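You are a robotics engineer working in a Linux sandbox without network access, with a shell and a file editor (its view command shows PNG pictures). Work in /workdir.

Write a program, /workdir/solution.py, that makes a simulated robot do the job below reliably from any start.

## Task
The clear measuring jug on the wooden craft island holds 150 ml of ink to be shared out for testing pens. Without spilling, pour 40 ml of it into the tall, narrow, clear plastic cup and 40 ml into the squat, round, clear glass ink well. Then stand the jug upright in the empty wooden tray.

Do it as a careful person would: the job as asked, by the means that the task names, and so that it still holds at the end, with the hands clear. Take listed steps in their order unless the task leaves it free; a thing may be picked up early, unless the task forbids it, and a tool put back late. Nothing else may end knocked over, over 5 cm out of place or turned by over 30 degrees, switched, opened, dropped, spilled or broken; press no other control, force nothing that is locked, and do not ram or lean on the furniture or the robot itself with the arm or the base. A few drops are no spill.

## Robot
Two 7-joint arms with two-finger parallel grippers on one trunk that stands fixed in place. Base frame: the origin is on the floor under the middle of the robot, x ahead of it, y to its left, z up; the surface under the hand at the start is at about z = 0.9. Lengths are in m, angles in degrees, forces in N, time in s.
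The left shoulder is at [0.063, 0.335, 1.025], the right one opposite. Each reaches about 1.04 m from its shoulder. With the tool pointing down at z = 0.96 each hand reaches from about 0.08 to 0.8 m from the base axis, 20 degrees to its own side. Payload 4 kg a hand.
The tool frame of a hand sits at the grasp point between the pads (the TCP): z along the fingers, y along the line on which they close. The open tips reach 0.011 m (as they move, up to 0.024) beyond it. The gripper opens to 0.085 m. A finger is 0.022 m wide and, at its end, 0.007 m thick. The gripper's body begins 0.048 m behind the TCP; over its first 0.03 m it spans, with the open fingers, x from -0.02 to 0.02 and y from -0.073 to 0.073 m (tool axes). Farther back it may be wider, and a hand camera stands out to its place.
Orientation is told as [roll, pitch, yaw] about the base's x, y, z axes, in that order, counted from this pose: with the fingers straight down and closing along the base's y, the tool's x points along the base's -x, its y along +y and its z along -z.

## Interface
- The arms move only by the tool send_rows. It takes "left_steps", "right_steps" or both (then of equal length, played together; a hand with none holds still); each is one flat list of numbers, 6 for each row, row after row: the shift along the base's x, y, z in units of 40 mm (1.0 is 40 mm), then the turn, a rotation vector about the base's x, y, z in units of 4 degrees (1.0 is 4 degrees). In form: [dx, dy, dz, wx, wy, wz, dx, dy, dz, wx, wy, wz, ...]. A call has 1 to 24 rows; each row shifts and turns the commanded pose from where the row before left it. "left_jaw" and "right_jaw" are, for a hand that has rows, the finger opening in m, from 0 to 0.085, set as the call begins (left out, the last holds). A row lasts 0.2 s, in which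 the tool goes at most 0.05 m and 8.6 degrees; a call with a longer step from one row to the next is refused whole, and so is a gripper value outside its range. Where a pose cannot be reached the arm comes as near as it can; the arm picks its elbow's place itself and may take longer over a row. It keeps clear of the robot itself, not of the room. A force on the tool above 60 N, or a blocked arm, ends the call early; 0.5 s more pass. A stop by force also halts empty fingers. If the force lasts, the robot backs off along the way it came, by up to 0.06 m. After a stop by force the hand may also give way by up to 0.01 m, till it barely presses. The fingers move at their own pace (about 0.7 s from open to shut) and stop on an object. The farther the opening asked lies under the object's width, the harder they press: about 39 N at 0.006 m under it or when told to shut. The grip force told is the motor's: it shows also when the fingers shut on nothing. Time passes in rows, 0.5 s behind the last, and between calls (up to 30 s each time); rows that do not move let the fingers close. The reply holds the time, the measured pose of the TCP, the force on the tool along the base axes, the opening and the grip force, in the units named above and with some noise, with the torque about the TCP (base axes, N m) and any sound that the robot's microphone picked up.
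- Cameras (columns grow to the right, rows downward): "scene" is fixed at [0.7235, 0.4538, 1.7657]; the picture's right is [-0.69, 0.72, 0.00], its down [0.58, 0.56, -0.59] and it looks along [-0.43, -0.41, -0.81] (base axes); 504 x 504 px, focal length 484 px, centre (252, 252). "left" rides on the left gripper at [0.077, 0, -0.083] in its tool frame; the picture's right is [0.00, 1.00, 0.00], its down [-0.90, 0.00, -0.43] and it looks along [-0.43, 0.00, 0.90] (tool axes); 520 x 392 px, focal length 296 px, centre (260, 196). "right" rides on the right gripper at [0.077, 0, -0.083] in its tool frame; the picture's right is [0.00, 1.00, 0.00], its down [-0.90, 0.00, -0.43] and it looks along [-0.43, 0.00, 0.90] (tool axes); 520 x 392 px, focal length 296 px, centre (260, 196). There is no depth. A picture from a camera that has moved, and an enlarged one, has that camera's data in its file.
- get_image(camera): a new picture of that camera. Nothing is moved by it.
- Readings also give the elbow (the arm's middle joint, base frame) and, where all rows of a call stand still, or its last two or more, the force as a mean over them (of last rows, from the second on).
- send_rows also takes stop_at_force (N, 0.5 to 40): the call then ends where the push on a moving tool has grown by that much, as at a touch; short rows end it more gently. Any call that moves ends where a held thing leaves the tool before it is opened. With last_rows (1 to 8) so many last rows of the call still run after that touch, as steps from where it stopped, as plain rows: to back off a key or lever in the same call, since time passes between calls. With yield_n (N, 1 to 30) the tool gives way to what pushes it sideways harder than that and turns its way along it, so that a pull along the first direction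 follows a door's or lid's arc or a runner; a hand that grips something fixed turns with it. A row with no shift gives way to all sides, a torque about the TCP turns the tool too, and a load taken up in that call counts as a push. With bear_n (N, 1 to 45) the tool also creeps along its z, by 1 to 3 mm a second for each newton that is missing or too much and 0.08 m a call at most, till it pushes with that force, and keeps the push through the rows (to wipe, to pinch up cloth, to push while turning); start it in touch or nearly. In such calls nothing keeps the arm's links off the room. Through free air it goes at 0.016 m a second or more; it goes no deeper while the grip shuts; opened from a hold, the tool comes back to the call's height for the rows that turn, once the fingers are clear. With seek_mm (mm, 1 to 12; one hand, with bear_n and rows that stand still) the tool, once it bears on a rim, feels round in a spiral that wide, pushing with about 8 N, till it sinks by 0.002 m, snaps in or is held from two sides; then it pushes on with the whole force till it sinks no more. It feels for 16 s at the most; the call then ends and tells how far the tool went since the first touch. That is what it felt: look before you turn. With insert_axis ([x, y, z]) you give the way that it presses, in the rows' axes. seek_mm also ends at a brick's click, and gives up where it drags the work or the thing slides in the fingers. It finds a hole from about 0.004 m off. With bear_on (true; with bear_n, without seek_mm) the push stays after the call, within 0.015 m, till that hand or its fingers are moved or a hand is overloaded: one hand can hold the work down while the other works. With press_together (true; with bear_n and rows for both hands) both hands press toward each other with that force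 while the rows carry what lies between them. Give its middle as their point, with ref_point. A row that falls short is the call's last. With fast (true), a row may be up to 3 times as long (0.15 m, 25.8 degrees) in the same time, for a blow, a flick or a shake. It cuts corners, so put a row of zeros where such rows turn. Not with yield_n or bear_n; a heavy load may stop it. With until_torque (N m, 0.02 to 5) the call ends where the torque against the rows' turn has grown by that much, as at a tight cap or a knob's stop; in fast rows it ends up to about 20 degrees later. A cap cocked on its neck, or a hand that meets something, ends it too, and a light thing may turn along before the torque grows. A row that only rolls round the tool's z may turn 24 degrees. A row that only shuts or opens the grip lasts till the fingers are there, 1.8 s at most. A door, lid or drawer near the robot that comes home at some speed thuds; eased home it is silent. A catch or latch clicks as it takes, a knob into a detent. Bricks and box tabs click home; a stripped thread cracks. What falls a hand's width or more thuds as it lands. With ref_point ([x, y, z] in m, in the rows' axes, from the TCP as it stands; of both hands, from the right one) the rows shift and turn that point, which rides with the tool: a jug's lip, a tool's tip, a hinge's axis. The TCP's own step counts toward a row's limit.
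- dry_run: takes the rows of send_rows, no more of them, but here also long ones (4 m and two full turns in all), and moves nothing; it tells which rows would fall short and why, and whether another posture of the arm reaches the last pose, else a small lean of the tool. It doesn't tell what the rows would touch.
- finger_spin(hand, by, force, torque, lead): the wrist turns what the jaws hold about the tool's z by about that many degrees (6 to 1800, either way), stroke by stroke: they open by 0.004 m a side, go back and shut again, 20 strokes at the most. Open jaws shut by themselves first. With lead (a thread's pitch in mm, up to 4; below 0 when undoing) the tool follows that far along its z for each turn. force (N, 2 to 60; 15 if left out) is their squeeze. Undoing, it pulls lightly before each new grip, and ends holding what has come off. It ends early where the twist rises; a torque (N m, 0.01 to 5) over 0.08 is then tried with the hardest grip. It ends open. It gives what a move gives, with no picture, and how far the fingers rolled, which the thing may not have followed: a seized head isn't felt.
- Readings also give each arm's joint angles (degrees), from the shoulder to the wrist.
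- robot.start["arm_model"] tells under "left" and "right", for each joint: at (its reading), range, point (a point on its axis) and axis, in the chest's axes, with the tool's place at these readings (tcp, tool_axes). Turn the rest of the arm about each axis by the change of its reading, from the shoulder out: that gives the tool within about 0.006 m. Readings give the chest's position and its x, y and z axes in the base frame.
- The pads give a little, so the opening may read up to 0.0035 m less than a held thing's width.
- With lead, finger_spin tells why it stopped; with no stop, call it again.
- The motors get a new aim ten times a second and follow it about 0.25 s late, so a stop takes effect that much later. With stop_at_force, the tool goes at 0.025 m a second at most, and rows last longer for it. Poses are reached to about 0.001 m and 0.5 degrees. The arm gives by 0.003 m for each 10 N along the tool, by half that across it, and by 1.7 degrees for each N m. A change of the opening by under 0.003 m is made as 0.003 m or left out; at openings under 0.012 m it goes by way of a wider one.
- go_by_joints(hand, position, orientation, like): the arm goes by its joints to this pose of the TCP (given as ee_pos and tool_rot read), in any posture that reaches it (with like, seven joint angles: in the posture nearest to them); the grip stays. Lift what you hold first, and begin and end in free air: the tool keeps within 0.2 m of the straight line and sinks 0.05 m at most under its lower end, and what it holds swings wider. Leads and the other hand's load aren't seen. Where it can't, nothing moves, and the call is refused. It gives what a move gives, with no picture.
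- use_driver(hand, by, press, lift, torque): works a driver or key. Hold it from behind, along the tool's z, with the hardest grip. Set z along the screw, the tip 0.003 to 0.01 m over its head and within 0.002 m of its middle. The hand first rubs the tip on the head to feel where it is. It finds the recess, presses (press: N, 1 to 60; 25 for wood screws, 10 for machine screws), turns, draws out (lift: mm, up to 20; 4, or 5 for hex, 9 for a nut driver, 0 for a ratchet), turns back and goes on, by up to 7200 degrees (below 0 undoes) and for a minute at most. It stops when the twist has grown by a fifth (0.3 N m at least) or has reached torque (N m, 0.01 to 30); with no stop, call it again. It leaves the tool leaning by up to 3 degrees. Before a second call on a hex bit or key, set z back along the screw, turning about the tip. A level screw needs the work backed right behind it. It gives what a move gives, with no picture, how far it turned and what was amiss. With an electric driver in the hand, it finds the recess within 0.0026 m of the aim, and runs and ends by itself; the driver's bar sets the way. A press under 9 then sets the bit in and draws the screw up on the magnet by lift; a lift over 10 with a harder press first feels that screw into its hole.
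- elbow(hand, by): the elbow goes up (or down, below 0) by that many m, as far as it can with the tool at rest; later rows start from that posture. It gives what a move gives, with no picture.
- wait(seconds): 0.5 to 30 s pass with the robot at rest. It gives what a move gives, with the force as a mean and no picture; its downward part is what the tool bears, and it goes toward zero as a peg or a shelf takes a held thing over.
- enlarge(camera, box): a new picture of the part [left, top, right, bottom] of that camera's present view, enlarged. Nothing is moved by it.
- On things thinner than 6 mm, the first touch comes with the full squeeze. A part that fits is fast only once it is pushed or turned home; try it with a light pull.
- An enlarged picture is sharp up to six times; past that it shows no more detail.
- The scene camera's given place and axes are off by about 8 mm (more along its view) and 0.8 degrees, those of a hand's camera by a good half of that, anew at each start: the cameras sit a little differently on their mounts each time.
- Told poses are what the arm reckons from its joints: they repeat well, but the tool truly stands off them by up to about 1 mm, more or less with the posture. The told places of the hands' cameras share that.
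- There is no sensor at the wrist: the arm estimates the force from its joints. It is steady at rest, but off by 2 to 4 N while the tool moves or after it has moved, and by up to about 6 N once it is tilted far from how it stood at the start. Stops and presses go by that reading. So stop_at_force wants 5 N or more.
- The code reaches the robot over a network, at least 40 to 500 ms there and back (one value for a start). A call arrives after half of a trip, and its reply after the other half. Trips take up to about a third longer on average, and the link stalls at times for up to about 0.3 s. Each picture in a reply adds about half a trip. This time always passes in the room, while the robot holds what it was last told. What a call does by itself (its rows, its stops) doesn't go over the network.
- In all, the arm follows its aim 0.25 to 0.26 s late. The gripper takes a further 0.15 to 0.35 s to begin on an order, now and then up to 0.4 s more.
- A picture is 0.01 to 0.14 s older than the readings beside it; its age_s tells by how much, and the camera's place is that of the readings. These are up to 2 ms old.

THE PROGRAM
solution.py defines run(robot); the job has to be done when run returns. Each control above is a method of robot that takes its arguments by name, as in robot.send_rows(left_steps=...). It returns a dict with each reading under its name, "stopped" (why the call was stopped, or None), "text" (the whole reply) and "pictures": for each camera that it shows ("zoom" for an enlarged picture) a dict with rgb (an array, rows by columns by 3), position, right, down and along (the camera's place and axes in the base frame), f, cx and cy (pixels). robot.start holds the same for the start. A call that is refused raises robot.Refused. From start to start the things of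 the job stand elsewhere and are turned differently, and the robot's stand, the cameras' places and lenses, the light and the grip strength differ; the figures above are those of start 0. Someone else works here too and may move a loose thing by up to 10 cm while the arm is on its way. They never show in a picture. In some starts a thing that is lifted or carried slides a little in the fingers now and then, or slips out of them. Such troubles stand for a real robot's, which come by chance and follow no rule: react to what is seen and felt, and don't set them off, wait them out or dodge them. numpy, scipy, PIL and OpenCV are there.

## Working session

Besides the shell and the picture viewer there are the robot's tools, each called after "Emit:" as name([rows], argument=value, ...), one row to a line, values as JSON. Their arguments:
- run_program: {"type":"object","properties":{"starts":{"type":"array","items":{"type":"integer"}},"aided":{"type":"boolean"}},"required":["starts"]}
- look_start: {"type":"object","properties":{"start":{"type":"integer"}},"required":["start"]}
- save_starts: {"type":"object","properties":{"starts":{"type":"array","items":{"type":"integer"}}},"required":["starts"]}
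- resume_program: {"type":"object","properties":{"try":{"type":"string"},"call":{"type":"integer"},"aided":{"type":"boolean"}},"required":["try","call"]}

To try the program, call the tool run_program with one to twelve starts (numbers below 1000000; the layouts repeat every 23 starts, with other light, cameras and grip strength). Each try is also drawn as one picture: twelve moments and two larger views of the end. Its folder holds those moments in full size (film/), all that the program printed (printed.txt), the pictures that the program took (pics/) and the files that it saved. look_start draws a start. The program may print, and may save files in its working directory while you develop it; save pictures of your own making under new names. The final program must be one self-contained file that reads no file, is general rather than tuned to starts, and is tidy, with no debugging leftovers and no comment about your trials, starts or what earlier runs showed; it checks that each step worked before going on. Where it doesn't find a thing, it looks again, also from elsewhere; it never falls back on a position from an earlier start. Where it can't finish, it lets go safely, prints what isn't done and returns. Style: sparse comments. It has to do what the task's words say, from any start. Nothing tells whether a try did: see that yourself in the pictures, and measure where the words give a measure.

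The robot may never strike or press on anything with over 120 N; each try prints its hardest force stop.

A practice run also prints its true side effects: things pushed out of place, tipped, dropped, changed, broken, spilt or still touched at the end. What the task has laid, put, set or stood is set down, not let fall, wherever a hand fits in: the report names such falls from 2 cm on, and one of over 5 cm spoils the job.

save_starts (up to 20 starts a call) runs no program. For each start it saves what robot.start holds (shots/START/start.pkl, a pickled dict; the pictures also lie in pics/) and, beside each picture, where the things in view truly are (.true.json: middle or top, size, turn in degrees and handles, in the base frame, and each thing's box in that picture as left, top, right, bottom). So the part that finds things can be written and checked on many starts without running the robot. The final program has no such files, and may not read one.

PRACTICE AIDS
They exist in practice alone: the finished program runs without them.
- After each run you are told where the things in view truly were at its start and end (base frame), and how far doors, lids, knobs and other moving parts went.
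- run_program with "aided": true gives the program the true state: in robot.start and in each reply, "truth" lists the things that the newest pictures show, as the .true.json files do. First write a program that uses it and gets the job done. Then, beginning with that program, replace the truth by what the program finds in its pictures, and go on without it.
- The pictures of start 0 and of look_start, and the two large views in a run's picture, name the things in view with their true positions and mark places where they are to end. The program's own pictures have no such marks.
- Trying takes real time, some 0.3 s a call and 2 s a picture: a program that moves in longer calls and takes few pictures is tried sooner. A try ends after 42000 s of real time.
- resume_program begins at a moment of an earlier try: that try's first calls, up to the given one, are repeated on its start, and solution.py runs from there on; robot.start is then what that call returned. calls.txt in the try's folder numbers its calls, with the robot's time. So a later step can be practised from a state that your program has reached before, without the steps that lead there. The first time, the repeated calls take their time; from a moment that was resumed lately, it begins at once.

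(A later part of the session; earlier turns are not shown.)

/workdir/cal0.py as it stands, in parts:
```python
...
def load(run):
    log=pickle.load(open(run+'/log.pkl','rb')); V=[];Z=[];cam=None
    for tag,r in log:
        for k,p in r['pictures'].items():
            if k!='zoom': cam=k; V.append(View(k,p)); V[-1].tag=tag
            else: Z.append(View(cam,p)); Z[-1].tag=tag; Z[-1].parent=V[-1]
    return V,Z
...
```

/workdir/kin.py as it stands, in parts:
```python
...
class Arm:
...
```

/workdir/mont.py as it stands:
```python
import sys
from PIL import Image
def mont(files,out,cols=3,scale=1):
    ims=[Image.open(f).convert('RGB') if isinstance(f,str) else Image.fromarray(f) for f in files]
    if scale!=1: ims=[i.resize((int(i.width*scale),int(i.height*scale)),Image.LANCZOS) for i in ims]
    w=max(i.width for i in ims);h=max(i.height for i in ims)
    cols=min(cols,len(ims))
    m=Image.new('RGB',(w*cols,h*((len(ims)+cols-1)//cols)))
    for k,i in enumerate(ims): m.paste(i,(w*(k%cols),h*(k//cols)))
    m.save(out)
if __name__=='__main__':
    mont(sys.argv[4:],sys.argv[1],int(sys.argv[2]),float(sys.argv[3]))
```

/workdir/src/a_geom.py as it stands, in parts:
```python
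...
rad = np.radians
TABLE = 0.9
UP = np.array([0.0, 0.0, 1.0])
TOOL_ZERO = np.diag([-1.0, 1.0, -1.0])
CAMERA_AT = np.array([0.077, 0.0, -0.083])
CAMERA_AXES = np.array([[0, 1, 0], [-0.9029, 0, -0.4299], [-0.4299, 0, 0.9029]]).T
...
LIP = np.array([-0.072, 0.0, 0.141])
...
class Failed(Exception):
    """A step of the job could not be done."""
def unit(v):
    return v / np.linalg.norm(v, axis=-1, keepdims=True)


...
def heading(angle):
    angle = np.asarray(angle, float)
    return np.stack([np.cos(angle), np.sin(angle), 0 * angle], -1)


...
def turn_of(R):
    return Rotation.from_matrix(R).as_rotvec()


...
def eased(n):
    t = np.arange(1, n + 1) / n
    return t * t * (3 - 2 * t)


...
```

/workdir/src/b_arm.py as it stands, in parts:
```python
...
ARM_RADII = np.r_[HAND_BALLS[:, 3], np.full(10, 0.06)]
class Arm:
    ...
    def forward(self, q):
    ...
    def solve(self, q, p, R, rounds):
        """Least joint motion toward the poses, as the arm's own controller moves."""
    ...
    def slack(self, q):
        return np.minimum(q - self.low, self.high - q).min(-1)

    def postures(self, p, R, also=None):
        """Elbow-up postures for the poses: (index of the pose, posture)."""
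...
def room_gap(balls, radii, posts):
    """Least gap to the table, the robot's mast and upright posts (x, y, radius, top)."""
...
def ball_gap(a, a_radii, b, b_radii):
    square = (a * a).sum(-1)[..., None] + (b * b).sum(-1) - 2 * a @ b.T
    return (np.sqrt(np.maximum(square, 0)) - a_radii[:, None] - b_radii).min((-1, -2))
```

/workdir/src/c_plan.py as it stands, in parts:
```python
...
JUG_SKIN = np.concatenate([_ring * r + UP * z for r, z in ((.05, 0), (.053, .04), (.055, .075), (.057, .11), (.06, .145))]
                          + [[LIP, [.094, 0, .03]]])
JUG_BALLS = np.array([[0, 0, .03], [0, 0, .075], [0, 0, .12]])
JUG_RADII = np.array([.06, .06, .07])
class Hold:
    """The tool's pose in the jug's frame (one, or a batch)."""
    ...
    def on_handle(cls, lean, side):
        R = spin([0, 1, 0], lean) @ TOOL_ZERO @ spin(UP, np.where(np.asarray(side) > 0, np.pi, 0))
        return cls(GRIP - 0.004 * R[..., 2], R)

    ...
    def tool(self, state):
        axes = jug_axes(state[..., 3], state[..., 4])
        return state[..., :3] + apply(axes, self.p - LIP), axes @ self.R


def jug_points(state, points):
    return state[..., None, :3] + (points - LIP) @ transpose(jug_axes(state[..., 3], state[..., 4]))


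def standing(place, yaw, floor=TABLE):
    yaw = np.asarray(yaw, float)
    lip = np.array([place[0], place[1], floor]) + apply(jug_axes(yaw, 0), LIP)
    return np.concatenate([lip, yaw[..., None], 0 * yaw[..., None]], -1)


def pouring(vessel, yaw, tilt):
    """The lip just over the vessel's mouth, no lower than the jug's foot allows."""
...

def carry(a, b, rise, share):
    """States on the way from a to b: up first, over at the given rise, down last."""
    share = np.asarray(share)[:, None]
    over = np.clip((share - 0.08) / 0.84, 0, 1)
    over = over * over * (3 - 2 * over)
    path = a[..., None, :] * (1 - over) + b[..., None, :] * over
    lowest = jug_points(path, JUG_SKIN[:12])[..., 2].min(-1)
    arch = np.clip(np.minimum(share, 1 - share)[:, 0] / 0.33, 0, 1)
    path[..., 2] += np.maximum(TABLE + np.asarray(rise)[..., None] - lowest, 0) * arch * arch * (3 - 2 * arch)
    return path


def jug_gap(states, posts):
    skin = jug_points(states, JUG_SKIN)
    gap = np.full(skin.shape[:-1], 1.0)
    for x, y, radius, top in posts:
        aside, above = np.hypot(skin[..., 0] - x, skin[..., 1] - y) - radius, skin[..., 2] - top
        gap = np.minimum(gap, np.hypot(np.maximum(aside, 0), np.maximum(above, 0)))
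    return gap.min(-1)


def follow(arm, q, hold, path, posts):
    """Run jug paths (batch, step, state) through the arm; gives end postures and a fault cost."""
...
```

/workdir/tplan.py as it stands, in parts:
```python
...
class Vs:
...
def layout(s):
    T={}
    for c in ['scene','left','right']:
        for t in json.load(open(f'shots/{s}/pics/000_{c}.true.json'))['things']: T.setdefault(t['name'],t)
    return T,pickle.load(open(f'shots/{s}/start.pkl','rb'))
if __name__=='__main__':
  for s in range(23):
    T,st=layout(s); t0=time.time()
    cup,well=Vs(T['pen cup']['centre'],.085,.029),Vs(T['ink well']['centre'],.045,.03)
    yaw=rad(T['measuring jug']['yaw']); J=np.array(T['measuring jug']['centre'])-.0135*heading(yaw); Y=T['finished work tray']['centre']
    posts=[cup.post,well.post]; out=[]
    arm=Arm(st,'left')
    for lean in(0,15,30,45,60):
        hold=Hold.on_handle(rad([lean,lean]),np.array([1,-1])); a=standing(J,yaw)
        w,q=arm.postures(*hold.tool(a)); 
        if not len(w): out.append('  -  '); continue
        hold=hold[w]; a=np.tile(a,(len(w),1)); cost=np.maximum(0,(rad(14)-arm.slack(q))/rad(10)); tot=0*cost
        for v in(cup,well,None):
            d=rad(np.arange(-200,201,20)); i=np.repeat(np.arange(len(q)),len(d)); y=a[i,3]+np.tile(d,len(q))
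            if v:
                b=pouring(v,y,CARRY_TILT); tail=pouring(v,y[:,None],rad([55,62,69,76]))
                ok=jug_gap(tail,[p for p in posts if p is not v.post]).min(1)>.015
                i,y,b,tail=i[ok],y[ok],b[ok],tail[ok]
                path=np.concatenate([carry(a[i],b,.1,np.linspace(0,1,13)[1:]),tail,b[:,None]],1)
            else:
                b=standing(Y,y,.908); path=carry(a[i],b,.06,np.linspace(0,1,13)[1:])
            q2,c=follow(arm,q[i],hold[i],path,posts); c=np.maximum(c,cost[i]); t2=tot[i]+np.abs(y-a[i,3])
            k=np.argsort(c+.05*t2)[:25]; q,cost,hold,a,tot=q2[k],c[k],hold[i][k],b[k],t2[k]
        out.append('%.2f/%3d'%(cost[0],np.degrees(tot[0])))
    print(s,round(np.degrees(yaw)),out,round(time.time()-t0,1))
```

```bash
cd /workdir; python3 - <<'EOF'
s=open('src/c_plan.py').read()
a=s.index('def carry('); b=s.index('def jug_gap')
s=s[:a]+'''def smooth(x):
    x = np.clip(x, 0, 1)
    return x * x * (3 - 2 * x)


def carry(arm, hold, a, b, rise, pull, share):
    """States from a to b (batches): up first, down last, the wrist bowed toward the shoulder by pull."""
    def wrist(state):
        p, R = hold.tool(state)
        return p - 0.31 * R[..., 2]

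    share = np.asarray(share)[:, None, None]
    over = smooth((share - 0.06) / 0.88)
    path = a * (1 - over) + b * over
    goal = wrist(a) * (1 - over) + wrist(b) * over
    goal += pull[:, None] * 4 * over * (1 - over) * unit((arm.points[1] - goal) * [1, 1, 0])
    path[..., :3] += goal - wrist(path)
    lowest = jug_points(path, JUG_SKIN[:12])[..., 2].min(-1)
    arch = smooth(np.minimum(share, 1 - share)[..., 0] / 0.33)
    floor = np.minimum(lowest[0], lowest[-1]) if len(share) > 1 else lowest
    path[..., 2] += np.maximum(floor - lowest, 0) + np.maximum(TABLE + rise - np.maximum(lowest, floor), 0) * arch
    return np.swapaxes(path, 0, 1)


'''+s[b:]
open('src/c_plan.py','w').write(s)
s=open('tplan.py').read()
s=s[:s.index("if __name__")]+'''
if __name__=='__main__':
  for s in range(23):
    T,st=layout(s); t0=time.time()
    cup,well=Vs(T['pen cup']['centre'],.085,.029),Vs(T['ink well']['centre'],.045,.03)
    yaw=rad(T['measuring jug']['yaw']); J=np.array(T['measuring jug']['centre'])-.0135*heading(yaw); Y=np.array(T['finished work tray']['centre'])
    posts=[cup.post,well.post]; out=[]
    arm=Arm(st,'left'); Y=Y+.03*unit(arm.points[1]-Y)
    for lean in(0,12,25,40):
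        hold=Hold.on_handle(rad([lean,lean]),np.array([1,-1])); a=standing(J,yaw)
        w,q=arm.postures(*hold.tool(a)); 
        if not len(w): out.append('  -  '); continue
        hold=hold[w]; a=np.tile(a,(len(w),1)); cost=np.maximum(0,(rad(14)-arm.slack(q))/rad(10)); tot=0*cost; cs=[]
        for v in(cup,well,None):
            i,d,pull=[g.ravel() for g in np.meshgrid(np.arange(len(q)),rad(np.arange(-240,241,20)),[0,.08,.16])]; y=a[i,3]+d
            if v:
                b=pouring(v,y,rad(52)); tail=pouring(v,y[:,None],rad([60,68,76 if v is cup else 79]))
                ok=jug_gap(tail,[p for p in posts if p is not v.post]).min(1)>.015
            else:
                b=standing(Y,y,.911); tail=b[:,None]; ok=y==y
            p,R=hold[i].tool(b); ok&=np.linalg.norm(p-.31*R[...,2]-arm.points[1],axis=1)<.73
            i,y,b,tail,pull=i[ok],y[ok],b[ok],tail[ok],pull[ok]
            if not len(i): cs.append(99);break
            path=np.concatenate([carry(arm,hold[i],a[i],b,.1,pull,np.linspace(0,1,15))[:,1:],tail,b[:,None]],1)
            q2,c=follow(arm,q[i],hold[i],path,posts); c=np.maximum(c,cost[i]); t2=tot[i]+np.abs(y-a[i,3])
            k=np.argsort(c+.05*t2+pull*.3); k=k[np.sort(np.unique(np.c_[np.round(y/.3),np.round(q2[:,6]/1.5),hold[i].R[:,1,1]][k],axis=0,return_index=True)[1])][:30]
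            q,cost,hold,a,tot=q2[k],c[k],hold[i][k],b[k],t2[k]; cs.append(cost[0])
        out.append(' '.join('%.1f'%min(c,9.9) for c in cs)+'/%3d'%(np.degrees(tot[0])))
    print(s,round(np.degrees(yaw)),out,round(time.time()-t0,1))
'''
open('tplan.py','w').write(s)
EOF
python3 tplan.py
```

```text
0 126 ['0.0 0.3 0.3/260', '0.0 0.2 0.4/ 59', '0.1 0.3 0.3/140', '0.2 0.4 0.4/199'] 4.0
1 -85 ['0.0 0.2 0.2/ 80', '0.0 0.5 0.5/ 80', '0.3 7.8 7.8/140', '0.6 9.9 9.9/199'] 2.9
2 -84 ['0.0 0.1 0.6/300', '0.0 0.1 0.1/159', '0.2 0.3 0.3/100', '0.2 0.5 0.5/100'] 3.3
3 -137 ['0.0 2.7 9.9/ 80', '0.0 9.9/  0', '0.0 9.9/  0', '0.2 9.9/  0'] 1.7
4 -164 ['0.1 0.1 0.1/ 40', '0.0 0.2 0.2/ 80', '0.2 0.2 0.2/119', '0.2 0.4 0.4/119'] 3.8
5 24 ['0.0 0.1 0.3/219', '0.6 0.7 0.6/299', '  -  ', '  -  '] 1.5
6 17 ['0.0 0.1 0.1/ 59', '0.0 0.1 0.1/179', '0.3 0.3 0.3/299', '  -  '] 2.7
7 121 ['0.0 0.3 0.3/ 59', '0.0 0.2 0.5/ 59', '0.2 0.4 0.4/159', '0.3 0.5 0.5/ 80'] 3.4
8 89 ['0.0 0.2 0.2/ 20', '0.0 0.2 0.4/ 20', '0.2 0.4 0.4/ 40', '0.3 0.5 0.5/  0'] 4.0
9 179 ['0.2 0.5 0.5/180', '0.1 0.2 0.2/140', '0.1 0.5 0.5/140', '9.9 9.9 9.9/ 60'] 2.9
10 -78 ['0.0 0.2 0.3/120', '0.6 0.7 0.7/100', '9.9/  0', '9.9 9.9 9.9/100'] 1.9
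11 -150 ['0.0 0.1 0.2/ 40', '0.0 0.1 0.1/ 20', '0.0 0.2 0.2/ 40', '0.1 0.4 0.4/ 60'] 3.3
12 124 ['0.0 0.3 0.3/480', '0.1 0.3 0.5/219', '0.1 0.2 0.3/180', '0.4 0.6 0.6/200'] 3.6
13 13 ['0.1 0.9 9.9/ 20', '0.3 4.8 4.8/120', '  -  ', '  -  '] 1.4
14 -171 ['0.1 0.1 0.1/ 79', '0.1 0.1 0.1/ 99', '0.2 0.3 0.3/ 60', '1.3 1.3 1.3/ 60'] 3.6
15 11 ['0.0 0.3 0.3/ 39', '0.0 1.3 1.3/160', '0.4 9.9/ 59', '  -  '] 2.1
16 -97 ['0.0 1.1 1.1/140', '0.0 0.4 0.4/260', '0.1 0.6 0.6/260', '0.2 0.6 0.6/180'] 3.7
17 140 ['0.2 0.4 0.4/300', '0.1 0.3 0.3/100', '0.1 0.3 0.3/100', '0.2 0.3 0.3/120'] 4.0
18 149 ['0.1 0.4 0.5/179', '0.1 0.3 0.3/320', '0.2 0.2 0.3/160', '0.9 0.9 0.9/140'] 3.7
19 -36 ['0.0 0.1 0.3/140', '0.0 0.2 0.4/100', '0.3 0.5 0.5/100', '  -  '] 3.2
20 109 ['0.1 0.5 0.5/ 59', '0.3 0.8 0.8/ 59', '0.1 0.4 0.4/ 59', '0.3 0.7 0.7/ 39'] 3.3
21 163 ['0.1 0.5 0.5/139', '0.1 0.7 0.7/139', '0.1 3.2 3.3/180', '1.0 9.9 9.9/100'] 2.5
22 -107 ['0.0 0.1 0.1/100', '0.0 0.1 0.1/ 80', '0.0 0.2 0.2/ 59', '0.2 0.3 0.3/180'] 3.7
```

```bash
cd /workdir; cat > src/d_robot.py <<'EOF'
# ---------------------------------------------------------------- moving

OTHER = {"left": "right", "right": "left"}


def camera_pose(eye, target, down):
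    """Tool poses that put the hand's camera at eye, aimed at target."""
    along = unit(target - eye)
    right = unit(np.cross(down, along))
    R = np.stack([right, np.cross(along, right), along], -1) @ CAMERA_AXES.T
    return eye - R @ CAMERA_AT, R


class Body:
    """The robot, with the bookkeeping that its calls need."""

    def __init__(self, robot):
        self.robot = robot
        self.state = robot.start
        self.arms = {hand: Arm(robot.start, hand) for hand in OTHER}
        self.aim = {hand: self.pose(hand) for hand in OTHER}
        self.random = np.random.default_rng(0)

    def pose(self, hand):
        turn = Rotation.from_euler("xyz", self.state[hand + "_tool_rot"], degrees=True)
        return np.array(self.state[hand + "_ee_pos"]), turn.as_matrix() @ TOOL_ZERO

    def joints(self, hand):
        return rad(self.state[hand + "_joint angles"])

    def balls(self, hand):
        return self.arms[hand].balls(self.joints(hand))

    def rows(self, hand, poses, **options):
        """One row for each pose; gives the reason if the motion was stopped."""
        steps, (p0, R0) = [], self.aim[hand]
        for p, R in poses:
            steps.append(np.r_[(p - p0) / 0.04, turn_of(R @ R0.T) / rad(4)])
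            p0, R0 = p, R
        for k in range(0, len(steps), 24):
            self.state = self.robot.send_rows(**{hand + "_steps": np.ravel(steps[k:k + 24]).tolist()}, **options)
            if self.state["stopped"] or "out of reach" in self.state["text"]:
                self.aim[hand] = self.pose(hand)
                return self.state["stopped"] or "out of reach"
        self.aim[hand] = (p0, R0)
        return None

    def line(self, hand, p, R=None, step=0.02, **options):
        p0, R0 = self.aim[hand]
        turn = np.zeros(3) if R is None else turn_of(R @ R0.T)
        count = int(1.5 * max(np.linalg.norm(p - p0) / step, np.linalg.norm(turn) / rad(7))) + 1
        return self.rows(hand, [(p0 + (p - p0) * t, Rotation.from_rotvec(turn * t).as_matrix() @ R0)
                                for t in eased(count)], **options)

    def jaw(self, hand, opening):
        self.rows(hand, [self.aim[hand]], **{hand + "_jaw": opening})
        return self.state[hand + "_grip_width"]

    def gap(self, hand, q, posts):
        balls = self.arms[hand].balls(q)
        return np.minimum(room_gap(balls, ARM_RADII, posts),
                          ball_gap(balls, ARM_RADII, self.balls(OTHER[hand]), ARM_RADII) - 0.02)

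    def route(self, hand, goal, posts):
        """Postures that lead to goal, straight or by one stop, clear of everything; None if there are none."""
        arm, now = self.arms[hand], self.joints(hand)
        need = min(0.03, self.gap(hand, np.array([now, goal]), posts).min() - 0.003)

        def clear(a, b):
            count = int(np.abs(b - a).max() / 0.1) + 2
            return self.gap(hand, np.linspace(a, b, count), posts).min(0) > need

        if clear(now, goal):
            return [goal]
        share = self.random.uniform(0.1, 0.9, (90, 1))
        stops = now + (goal - now) * share + self.random.normal(size=(90, 7)) * [.4, .3, .3, .3, .4, .4, 0] - [0, .2, 0, 0, 0, 0, 0]
        stops = np.clip(stops, arm.low + 0.15, arm.high - 0.15)
        stops = stops[clear(np.tile(now, (90, 1)), stops) & clear(stops, np.tile(goal, (90, 1)))]
        if not len(stops):
            return None
        return [stops[np.argmin(np.abs(stops - now).max(1) + np.abs(stops - goal).max(1))], goal]

    def swing(self, hand, goal, posts):
        """Go to a posture by the joints; tells whether the arm got there."""
        for q in self.route(hand, goal, posts) or []:
            p, R, _, _ = self.arms[hand].forward(q)
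            angles = Rotation.from_matrix(R @ TOOL_ZERO).as_euler("xyz", degrees=True)
            try:
                self.state = self.robot.go_by_joints(hand=hand, position=p.tolist(), orientation=angles.tolist(),
                                                     like=np.degrees(q).tolist())
            except self.robot.Refused:
                return False
            self.aim[hand] = self.pose(hand) if self.state["stopped"] else (p, R)
            if self.state["stopped"]:
                return False
        return np.linalg.norm(self.pose(hand)[0] - self.arms[hand].forward(goal)[0]) < 0.005


EOF
cat > dev.py <<'EOF'
import pickle as _pk, time as _time
class Logged:
    def __init__(s,robot):
        s._r=robot; s.start=robot.start; s.Refused=robot.Refused; s.log=[('start',{},robot.start)]; s.tag=''; s.t0=_time.time()
    def __getattr__(s,n):
        f=getattr(s._r,n)
        def g(**k):
            t=_time.time(); r=f(**k); r['_real']=_time.time()-t; s.log.append((n+':'+str(s.tag),k,r)); return r
        return g
    def save(s): _pk.dump(s.log,open('log.pkl','wb'))
EOF
cat > exp1.py <<'EOF'
class Vs:
    def __init__(s,p,h,r): s.place=np.array(p[:2]); s.height=h; s.set_back=.004; s.lip_gap=.009; s.post=(p[0],p[1],r,TABLE+h)
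def proj(p,X):
    d=np.asarray(X)-p['position']; z=d@p['along']
    return np.stack([p['cx']+p['f']*(d@p['right'])/z,p['cy']+p['f']*(d@p['down'])/z],-1)
def zoomat(r,h,pic,X,half):
    u=proj(pic,X); w=pic['f']*half/((X-pic['position'])@pic['along']); hh=w*392/520
    return r.enlarge(camera=h,box=[int(x) for x in(max(0,u[0]-w),max(0,u[1]-hh),min(520,u[0]+w),min(392,u[1]+hh))])
def side_view(b,hand,X,azs,els,ds,posts,avoid=None):
    az,el,d=[g.ravel() for g in np.meshgrid(azs,els,ds)]
    eye=X+d[:,None]*(heading(az)*np.cos(el)[:,None]+UP*np.sin(el)[:,None])
    arm=b.arms[hand]; w,q=arm.postures(*camera_pose(eye,X,UP),also=b.joints(hand))
    ok=(b.gap(hand,q,posts)>.02)&(arm.slack(q)>rad(4))
    if avoid is not None: ok&=ball_gap(arm.balls(q),ARM_RADII,*avoid)>.03
    w,q=w[ok],q[ok]
    for k in np.argsort(np.abs(q-b.joints(hand)).max(1)*.3+np.abs(el[w]-els[0])*5+d[w]*5)[:6]:
        if b.swing(hand,q[k],posts): return az[w[k]]
    raise Failed('view')
def setup(robot,which='cup',lean=8):
    r=Logged(robot); b=Body(r)
    T={t['name']:t for t in robot.start['truth']}
    cup,well=Vs(T['pen cup']['centre'],.085,.029),Vs(T['ink well']['centre'],.045,.03)
    yaw=rad(T['measuring jug']['yaw']); J=np.array(T['measuring jug']['centre'])-.0135*heading(yaw); Y=np.array(T['finished work tray']['centre'])
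    posts=[cup.post,well.post,(Y[0],Y[1],.15,.935),(.47,-.43,.13,1.07)]; jp=(J[0],J[1],.075,1.045); hp=(*(J+.09*heading(yaw))[:2],.015,1.04)
    v=cup if which=='cup' else well
    arm=b.arms['left']; hold=Hold.on_handle(rad([lean]),np.array([-1])); a=standing(J,yaw)
    X=np.r_[J[:2],.94]; side_view(b,'left',X,rad(np.arange(0,360,20)),rad([20,30]),[.25],posts+[jp,hp])
    r.tag='jug'; pic=r.get_image(camera='left')['pictures']['left']; zoomat(r,'left',pic,X-[0,0,.02],.07)
    w,q=arm.postures(*hold.tool(a)); hold=hold[w]; a=np.tile(a,(len(w),1))
    i,d,pull=[g.ravel() for g in np.meshgrid(np.arange(len(q)),rad(np.arange(-240,241,10)),[0,.08])]; y=a[i,3]+d
    e=pouring(v,y,rad(52)); tail=pouring(v,y[:,None],rad([60,68,79]))
    path=np.concatenate([carry(arm,hold[i],a[i],e,.1,pull,np.linspace(0,1,15))[:,1:],tail],1)
    q2,c=follow(arm,q[i],hold[i],path,posts); c=np.maximum(c,(rad(14)-arm.slack(q[i]))/rad(10))+10*(jug_gap(tail,[p for p in posts if p is not v.post]).min(1)<.015)
    k=np.argmin(c+.15*np.abs(d)+pull); print('plan',c[k],np.degrees([d[k],y[k]]),np.degrees(q[i[k]]).round(),np.degrees(q2[k]).round())
    H=hold[i[k]]; p,R=H.tool(a[0]); y=y[k]
    qq=q[i[k]][None]; av=[]
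    for s in path[k]: qq,_=arm.solve(qq,*[x[None] for x in H.tool(s)],3); av.append(np.vstack([arm.balls(qq[0]),jug_points(s,JUG_BALLS)]))
    pre,_=arm.solve(q[i[k]][None],(p-.07*R[:,2])[None],R[None],6)
    assert b.swing('left',pre[0],posts+[jp,hp])
    X=np.r_[v.place,TABLE+v.height*.7]
    az=side_view(b,'right',X,y+rad([70,90,110,130,-70,-90,-110,-130]),rad([20,28,36]),[.25,.32],posts+[jp,hp],(np.vstack(av),np.tile(np.r_[ARM_RADII,JUG_RADII],len(av))))
    r.tag='empty'; pic=r.get_image(camera='right')['pictures']['right']; zoomat(r,'right',pic,X,.1); r.get_image(camera='left')
    b.line('left',p,R); r.tag='at'; r.get_image(camera='left'); print('grip',b.jaw('left',0.0)); r.tag='shut'; r.get_image(camera='left')
    n=int(max(16,abs(d[k])/rad(4.5)))
    path=carry(arm,hold[i[k:k+1]],a[:1],e[k:k+1],.1,pull[k:k+1],np.linspace(0,1,n+1))[0,1:]
    ps=[H.tool(s) for s in path]
    print('steps',n,max(np.linalg.norm(x[0]-z[0]) for x,z in zip(ps,ps[1:])),np.degrees(max(np.linalg.norm(turn_of(x[1]@z[1].T)) for x,z in zip(ps,ps[1:]))))
    while max(max(np.linalg.norm(x[0]-z[0])/.04,np.linalg.norm(turn_of(x[1]@z[1].T))/rad(8)) for x,z in zip(ps,ps[1:]))>1:
        n+=2; ps=[H.tool(s) for s in carry(arm,hold[i[k:k+1]],a[:1],e[k:k+1],.1,pull[k:k+1],np.linspace(0,1,n+1))[0,1:]]
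    print(n,b.rows('left',ps),b.state['time_s'])
    r.tag='ready'; print(r.get_image(camera='left')['truth'][0]); zoomat(r,'right',pic,X,.1)
    return r,b,H,v,y,pic,X
def lipnow(b,H):
    p,R=b.pose('left'); A=R@H.R.T
    return (p+A@(LIP-H.p)).round(4),np.degrees(np.arccos(A[2,2])).round(2)
def run(robot):
    key=round(robot.start['left_ee_pos'][0],3)
    which,top,n,shots={.335:('cup',72,8,12),.345:('cup',74,16,6),.385:('well',71,8,12)}[key]
    r,b,H,v,y,pic,X=setup(robot,which)
    try:
        def tilt(a,c,n): return b.rows('left',[H.tool(pouring(v,y,rad(a+(c-a)*t))) for t in np.sin(np.arange(1,n+1)/n*np.pi/2)])
        tilt(52,top,n); print(b.state['time_s'],lipnow(b,H),v.place,b.state['left_joint angles'])
        t0=b.state['time_s']
        for k in range(shots):
            r.tag='flow%d'%k; zoomat(r,'right',pic,X,.1)
        r.get_image(camera='left')
        tilt(top,52,5); print(b.state['time_s'],lipnow(b,H))
        for k in range(3):
            r.tag='after%d'%k; zoomat(r,'right',pic,X,.1)
        r.get_image(camera='left'); r.get_image(camera='right'); r.get_image(camera='scene')
        print('real',_time.time()-r.t0,_time.ctime(r.t0))
    finally: r.save()
EOF
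cat src/a_geom.py src/b_arm.py src/c_plan.py src/d_robot.py dev.py exp1.py > solution.py; python3 -c "import solution"
```

```text
(no output)
```

Emit:
run_program(starts=[0,8,14], aided=true)

```text
start 0: the program ran to its end; ended at 43 s after 37 calls; force stops 0; side effects: jug tipped; spilled 150 ml or g; jug is still touched; something was spilt; picture: runs/007_start0/film.png
truly, at the start (base frame, m): measuring jug middle [0.447, 0.284, 0.972], turned 126.0 degrees; pen cup middle [0.523, 0.05, 0.942], turned 6.0 degrees; ink well middle [0.325, 0.09, 0.923], turned 130.0 degrees; finished work tray middle [0.369, -0.186, 0.917], turned -3.0 degrees; paste pump middle [0.415, -0.4, 1.044], slid to -0.0 (shut 0.0, open 0.013); paste dispenser middle [0.396, -0.4, 0.956], turned 90.0 degrees; swatch card middle [0.65, -0.01, 0.901], turned 0.0 degrees; ink swab middle [0.6, 0.134, 0.904], turned 90.0 degrees; paste pot middle [0.496, -0.4, 0.923], turned 0.0 degrees
truly, at the end (base frame, m): measuring jug middle [0.593, 0.206, 1.026], turned -114.0 degrees; pen cup middle [0.523, 0.05, 0.942], turned 6.0 degrees; ink well middle [0.325, 0.09, 0.923], turned 130.0 degrees; finished work tray middle [0.369, -0.186, 0.917], turned -3.0 degrees; swatch card middle [0.65, -0.01, 0.901], turned 0.0 degrees; ink swab middle [0.6, 0.134, 0.904], turned 90.0 degrees; blue paint cake middle [0.75, -0.09, 0.908], turned 0.0 degrees; yellow paint cake middle [0.75, -0.19, 0.908], turned 0.0 degrees; art eraser middle [0.78, 0.03, 0.906], turned 70.0 degrees; book plate stamp middle [0.75, 0.16, 0.937], turned 90.0 degrees; blue ink pad middle [0.75, 0.28, 0.907], turned 90.0 degrees; paste pot middle [0.496, -0.4, 0.923], turned 0.0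 degrees; paste pump middle [0.415, -0.4, 1.044], slid to -0.0 (shut 0.0, open 0.013); paste dispenser middle [0.396, -0.4, 0.956], turned 90.0 degrees; sketch board middle [0.92, 0.08, 0.901], turned 90.0 degrees; book plate middle [0.92, 0.25, 0.9], turned 90.0 degrees
truly, parts that move: paste pump slides from 0 (shut) to 13 (open) mm: -0 at the start, -0 to -0 on the way, -0 at the end
plan 0.0 [-60.  66.] [ 33.   4.  46. 111. -12.  64.  72.] [ 67.  49.  35.  56.  43. 101.  78.]
grip 0.0221
steps 16 0.035630053371396214 8.399831380101537
18 None 34.0
{'name': 'measuring jug', 'centre': [0.593, 0.205, 1.026], 'size': [0.173, 0.12, 0.145], 'yaw': -113.0, 'tilt': 95, 'foot_top_z': [0.934, 1.118], 'handles': [[0.587, 0.193, 1.106]]}
36.7 (array([0.525 , 0.0529, 0.9943]), np.float64(71.7)) [0.523 0.05 ] [65.1, 45.4, 35.6, 57.4, 37.7, 97.4, 79.1]
41.5 (array([0.5254, 0.0538, 1.0055]), np.float64(52.1))
real 192.4867262840271 Tue Dec 29 14:53:31 2026

start 8: the program ran to its end; ended at 52 s after 32 calls; force stops 0; side effects: jug tipped; spilled 150 ml or g; jug is still touched; something was spilt; picture: runs/007_start8/film.png
truly, at the start (base frame, m): measuring jug middle [0.503, 0.285, 0.972], turned 89.0 degrees; pen cup middle [0.406, 0.109, 0.942], turned 153.0 degrees; ink well middle [0.526, 0.129, 0.923], turned -138.0 degrees; finished work tray middle [0.387, -0.098, 0.917], turned 160.0 degrees; paste pump middle [0.449, -0.36, 1.044], slid to -0.0 (shut 0.0, open 0.013); swatch card middle [0.65, -0.01, 0.901], turned 0.0 degrees; ink swab middle [0.6, 0.134, 0.904], turned 90.0 degrees; paste dispenser middle [0.43, -0.36, 0.956], turned 90.0 degrees; blue paint cake middle [0.75, -0.09, 0.908], turned 0.0 degrees; paste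 pot middle [0.53, -0.36, 0.923], turned 0.0 degrees; yellow paint cake middle [0.75, -0.19, 0.908], turned 0.0 degrees; wrapping cloth middle [0.46, 0.57, 0.9], its own corners [[0.299, 0.391, 0.9], [0.639, 0.409, 0.9], [0.621, 0.749, 0.9], [0.281, 0.731, 0.9]], 100% lying open; art eraser middle [0.78, 0.03, 0.906], turned 70.0 degrees
truly, at the end (base frame, m): measuring jug middle [0.505, 0.273, 1.034], turned -120.0 degrees; pen cup middle [0.406, 0.109, 0.942], turned 153.0 degrees; ink well middle [0.526, 0.129, 0.923], turned -138.0 degrees; finished work tray middle [0.387, -0.098, 0.917], turned 160.0 degrees; swatch card middle [0.65, -0.01, 0.901], turned 0.0 degrees; ink swab middle [0.6, 0.134, 0.904], turned 90.0 degrees; book plate stamp middle [0.75, 0.16, 0.937], turned 90.0 degrees; paste pump middle [0.449, -0.36, 1.044], slid to -0.0 (shut 0.0, open 0.013); blue ink pad middle [0.75, 0.28, 0.907], turned 90.0 degrees; paste dispenser middle [0.43, -0.36, 0.956], turned 90.0 degrees; paste pot middle [0.53, -0.36, 0.923], turned 0.0 degrees; wrapping cloth middle [0.46, 0.57, 0.9], its own corners [[0.299, 0.391, 0.9], [0.639, 0.409, 0.9], [0.621, 0.749, 0.9], [0.281, 0.731, 0.9]], 100% lying open
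truly, parts that move: paste pump slides from 0 (shut) to 13 (open) mm: -0 at the start, -0 to -0 on the way, -0 at the end
plan 0.0 [-30.  59.] [ 10.  22.  29.  88. -19.  76. 114.] [ 72.  28.  16.  90.  54. 100.  57.]
grip 0.0218
steps 16 0.03434245056580005 6.351971355604237
16 None 37.8
{'name': 'measuring jug', 'centre': [0.504, 0.273, 1.034], 'size': [0.173, 0.12, 0.145], 'yaw': -120.0, 'tilt': 110, 'foot_top_z': [0.928, 1.141], 'handles': [[0.487, 0.243, 1.107]]}
42.9 (array([0.4085, 0.1123, 0.994 ]), np.float64(74.0)) [0.406 0.109] [67.7, 25.1, 13.3, 90.5, 52.7, 97.8, 58.0]
48.4 (array([0.4087, 0.1122, 1.0072]), np.float64(51.8))
real 169.72674560546875 Tue Dec 29 14:53:30 2026

start 14: the program crashed; ended at 16 s after 6 calls; force stops 0; side effects: none; picture: runs/007_start14/film.png
truly, at the start (base frame, m): measuring jug middle [0.404, 0.3, 0.972], turned -171.0 degrees; pen cup middle [0.493, 0.167, 0.942], turned 47.0 degrees; ink well middle [0.556, 0.042, 0.923], turned -133.0 degrees; finished work tray middle [0.39, -0.149, 0.917], turned -5.0 degrees; paste pump middle [0.395, -0.35, 1.044], slid to -0.0 (shut 0.0, open 0.013); swatch card middle [0.65, 0.04, 0.901], turned 0.0 degrees; ink swab middle [0.6, 0.184, 0.904], turned 90.0 degrees; paste dispenser middle [0.376, -0.35, 0.956], turned 90.0 degrees; paste pot middle [0.476, -0.35, 0.923], turned 0.0 degrees; blue paint cake middle [0.75, -0.04, 0.908], turned 0.0 degrees; yellow paint cake middle [0.75, -0.14, 0.908], turned 0.0 degrees
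truly, at the end (base frame, m): measuring jug middle [0.404, 0.3, 0.972], turned -171.0 degrees; pen cup middle [0.493, 0.167, 0.942], turned 47.0 degrees; ink well middle [0.556, 0.042, 0.923], turned -133.0 degrees; finished work tray middle [0.39, -0.149, 0.917], turned -5.0 degrees; paste pump middle [0.395, -0.35, 1.044], slid to -0.0 (shut 0.0, open 0.013); ink swab middle [0.6, 0.184, 0.904], turned 90.0 degrees; swatch card middle [0.65, 0.04, 0.901], turned 0.0 degrees; paste dispenser middle [0.376, -0.35, 0.956], turned 90.0 degrees; wrapping cloth middle [0.46, 0.62, 0.9], its own corners [[0.299, 0.441, 0.9], [0.639, 0.459, 0.9], [0.621, 0.799, 0.9], [0.281, 0.781, 0.9]], 100% lying open; paste pot middle [0.476, -0.35, 0.923], turned 0.0 degrees; blue paint cake middle [0.75, -0.04, 0.908], turned 0.0 degrees; yellow paint cake middle [0.75, -0.14, 0.908], turned 0.0 degrees
truly, parts that move: paste pump slides from 0 (shut) to 13 (open) mm: -0 at the start, -0 to -0 on the way, -0 at the end
plan 0.0 [100. -71.] [ 77. -17.  49. 123.  20.  64. -45.] [  43.   31.   50.  104. -102.   79.  -60.]
Traceback (most recent call last):
  File "solution.py", line 424, in run
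    r,b,H,v,y,pic,X=setup(robot,which)
                    ~~~~~^^^^^^^^^^^^^
  File "solution.py", line 406, in setup
    az=side_view(b,'right',X,y+rad([70,90,110,130,-70,-90,-110,-130]),rad([20,28,36]),[.25,.32],posts+[jp,hp],(np.vstack(av),np.tile(np.r_[ARM_RADII,JUG_RADII],len(av))))
  File "solution.py", line 383, in side_view
    raise Failed('view')
<run_path>.Failed: view
```

```bash
cd /workdir; cat > tags.py <<'EOF'
import pickle,sys
from mont import mont
def log(run): return pickle.load(open(run+'/log.pkl','rb'))
def pics(run):
    return [(e[0],k,p) for e in log(run) for k,p in e[-1]['pictures'].items()]
if __name__=='__main__':
    L=pics(sys.argv[1])
    if len(sys.argv)==2: print(' '.join(f"{i}:{t.split(':')[-1]}/{k[0]}" for i,(t,k,p) in enumerate(L)))
    else: mont([L[int(i)][2]['rgb'] for i in sys.argv[3:]],'tmp/m.png',int(sys.argv[2]))
EOF
python3 tags.py runs/007_start0; python3 -c "
from tags import *
import glob
for e in log('runs/007_start0')[1:]:
    r=e[2]; print(e[0],r.get('time_s'),round(r['_real'],1),r.get('left_grip_width'),r.get('left_grip_force'),r.get('left_ft_force'),r['stopped'],[l for l in r['text'].split('\n')[19:]]) if 'time_s' in r else 0
L=pics('runs/007_start0')
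f=sorted(glob.glob('runs/007_start0/film/*'));print(f)
mont([L[i][2]['rgb'] for i in (8,9,10,11)]+f[3:7],'tmp/m.png',4)
"
```

```text
0:start/s 1:start/r 2:start/l 3:jug/l 4:jug/z 5:empty/r 6:empty/z 7:empty/l 8:at/l 9:shut/l 10:ready/l 11:ready/z 12:flow0/z 13:flow1/z 14:flow2/z 15:flow3/z 16:flow4/z 17:flow5/z 18:flow6/z 19:flow7/z 20:flow8/z 21:flow9/z 22:flow10/z 23:flow11/z 24:flow11/l 25:after0/z 26:after1/z 27:after2/z 28:after2/l 29:after2/r 30:after2/s
go_by_joints: 4.6 7.5 0.0853 0.0 [0.5, -0.2, -1.7] None []
go_by_joints:jug 8.8 6.0 0.0853 0.1 [-0.1, -0.7, -2.0] None []
go_by_joints:jug 12.2 5.5 0.0853 0.1 [0.1, -0.4, 1.0] None []
go_by_joints:jug 25.0 19.6 0.0853 0.1 [0.4, -0.6, 1.3] None []
send_rows:empty 27.6 3.6 0.0853 0.0 [0.4, -0.5, -1.3] None ['chest axes: [[1.0, 0.0, 0.0], [0.0, 1.0, 0.0], [0.0, 0.0, 1.0]]']
send_rows:at 29.5 3.4 0.0221 39.0 [-0.2, -1.1, -0.8] None ["left joints allow a turn about the tool's z of: [100.0, -310.0]", 'chest position: [-0.0, 0.0001, 1.0249]', 'chest axes: [[1.0, 0.0, 0.0], [0.0, 1.0, 0.0], [0.0, 0.0, 1.0]]']
send_rows:shut 34.0 60.9 0.0221 38.8 [2.5, -0.7, -2.9] None ['chest axes: [[1.0, 0.0, 0.0], [0.0, 1.0, 0.0], [0.0, 0.0, 1.0]]']
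send_rows:ready 36.7 7.2 0.0221 38.5 [4.5, -1.3, -2.9] None ['chest axes: [[1.0, 0.0, 0.0], [0.0, 1.0, 0.0], [0.0, 0.0, 1.0]]']
send_rows:flow11 41.5 3.8 0.0221 38.8 [1.2, -0.9, -2.4] None ['chest axes: [[1.0, 0.0, 0.0], [0.0, 1.0, 0.0], [0.0, 0.0, 1.0]]']
['runs/007_start0/film/00_0s.png', 'runs/007_start0/film/01_9s.png', 'runs/007_start0/film/02_9s.png', 'runs/007_start0/film/03_25s.png', 'runs/007_start0/film/04_25s.png', 'runs/007_start0/film/05_34s.png', 'runs/007_start0/film/06_34s.png', 'runs/007_start0/film/07_39s.png', 'runs/007_start0/film/08_39s.png', 'runs/007_start0/film/09_43s.png', 'runs/007_start0/film/10_43s.png', 'runs/007_start0/film/11_43s.png']
```

View /workdir/tmp/m.png

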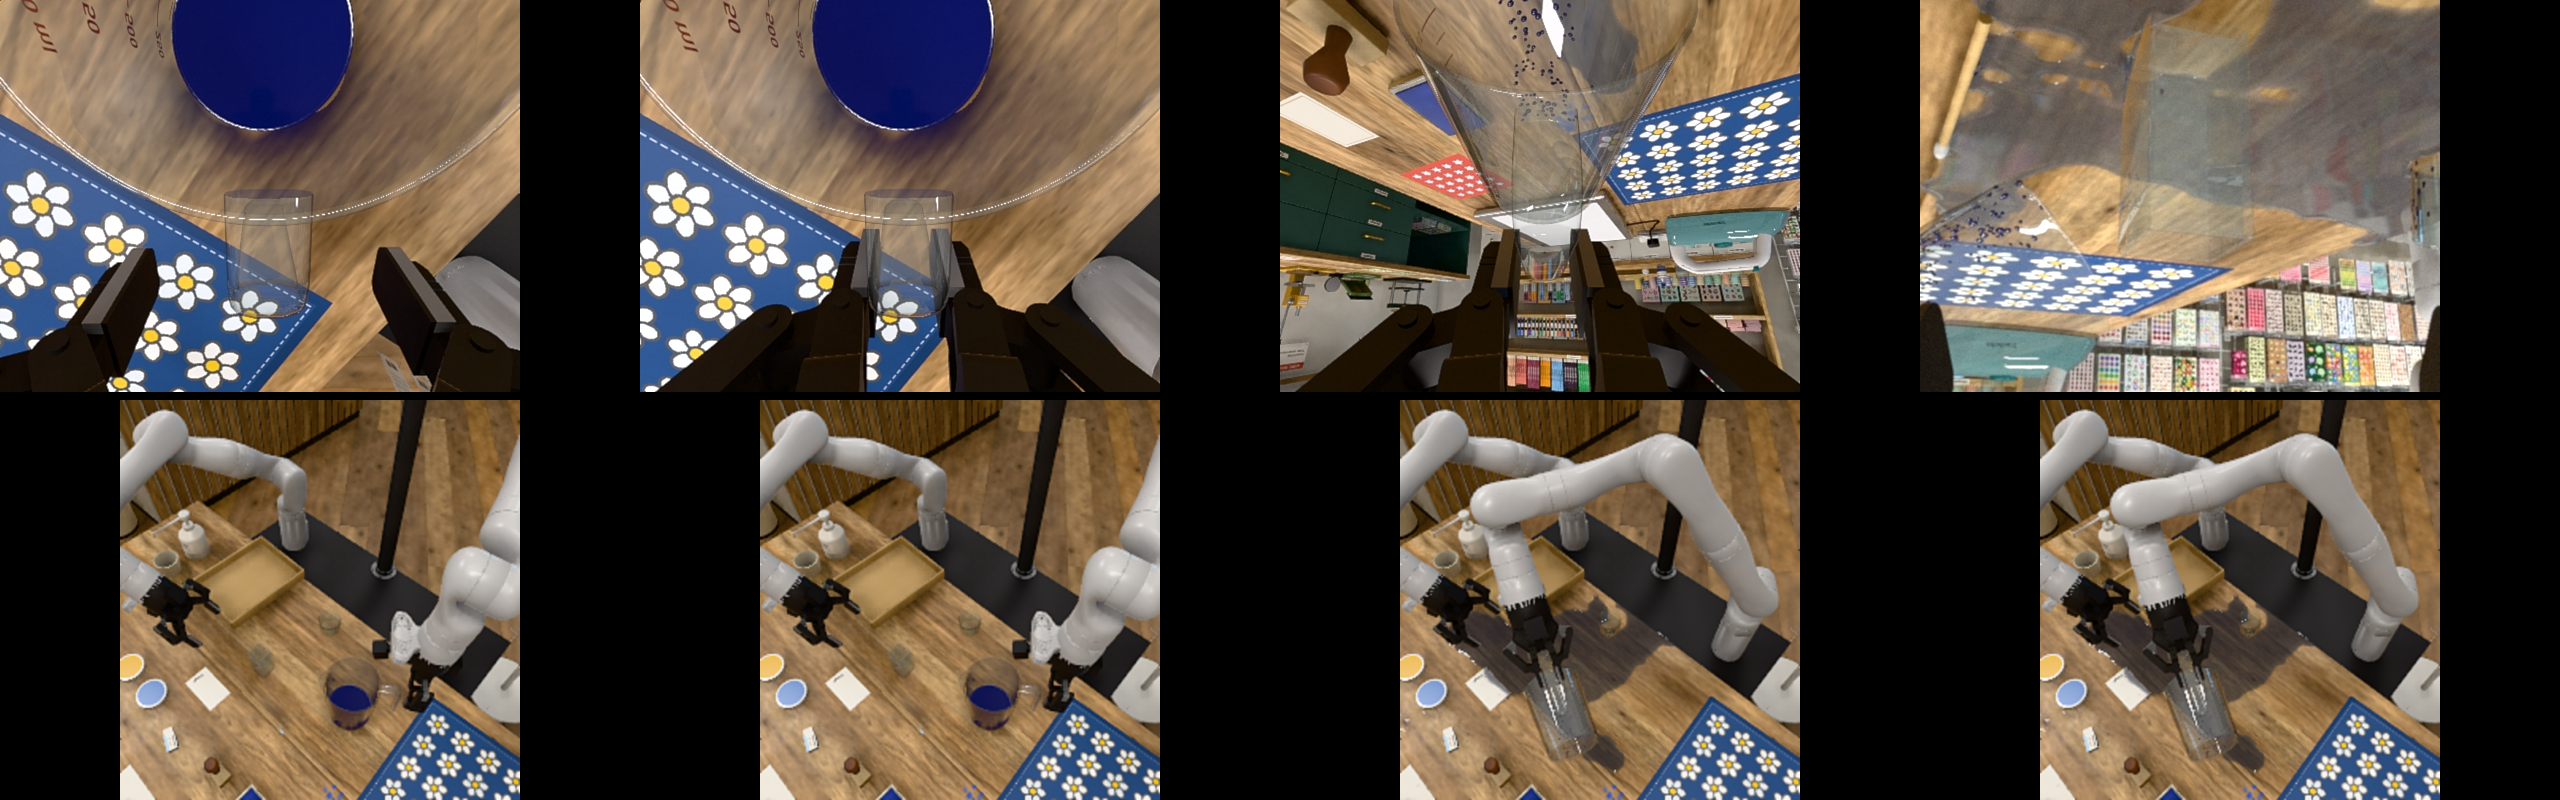

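```bash
cd /workdir
python3 - <<'EOF'
s=open('/workdir/exp1.py').read()
open('/workdir/exp_common.py','w').write(s[:s.index('def setup(')])
EOF
cat > exp2.py <<'EOF'
import os
def run(robot):
    n=int(os.getcwd().split('start')[-1])
    tests={0:[(0,.088,.122),(0,.080,.1335),(0,.094,.108)],
           4:[(0,.080,.143),(0,.086,.135),(0,.094,.135)],
           7:[(20,.094,.108),(20,.086,.128),(20,.080,.136)],
           8:[(32,.094,.108),(32,.088,.126),(32,.094,.09)],
           11:[(45,.094,.108),(45,.088,.126),(45,.094,.085)],
           12:[(60,.094,.108),(60,.094,.08),(60,.103,.11)],
           17:[(10,.084,.130),(10,.090,.128),(10,.076,.135)],
           20:[(45,.101,.112),(45,.087,.1),(45,.092,.132)]}[n]
    r=Logged(robot); b=Body(r); arm=b.arms['left']
    def jug():
        T={t['name']:t for t in r.get_image(camera='left')['truth']}; return T['measuring jug']
    T={t['name']:t for t in robot.start['truth']}
    posts=[(*T[k]['centre'][:2],.03,.99) for k in('pen cup','ink well')]
    j=T['measuring jug']; first=True
    for lean,gx,gz in tests:
        for jaw in(.0205,0.0):
            yaw=rad(j['yaw']); J=np.array(j['centre'])-.0135*heading(yaw); a=standing(J,yaw)
            H=Hold.on_handle(rad([lean]),np.array([1 if lean>25 else -1])); H.p=np.array([gx,0,gz])-.004*H.R[...,2]
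            p,R=[x[0] for x in H.tool(a)]
            if first:
                w,q=arm.postures((p-.07*R[:,2])[None],R[None]); q=q[np.argsort(-np.minimum(arm.slack(q),.4)+.05*np.abs(q-b.joints('left')).max(1))]
                assert any(b.swing('left',x,posts+[(*J[:2],.07,1.045)]) for x in q); first=False
            b.line('left',p,R); b.jaw('left',jaw)
            b.rows('left',[(p+UP*.012*t,R) for t in(.3,.7,1,1,1,1)]); s=b.state
            t=jug(); print(n,(lean,gx,gz),'jaw',jaw,'w',s['left_grip_width'],'F',s['left_grip_force'],'tilt',t['tilt'],'rise',round(t['centre'][2]-.972,3),t['foot_top_z'],s['left_ft_force'])
            b.rows('left',[(p+UP*.012*t,R) for t in(.6,.2,0)]); b.jaw('left',.05); j=jug()
            if t['tilt']==0: break
    print(_time.ctime(r.t0),_time.time()-r.t0)
    r.save()
EOF
cat src/a_geom.py src/b_arm.py src/c_plan.py src/d_robot.py dev.py exp_common.py exp2.py > solution.py; python3 -c "import solution"
```

```text
(no output)
```

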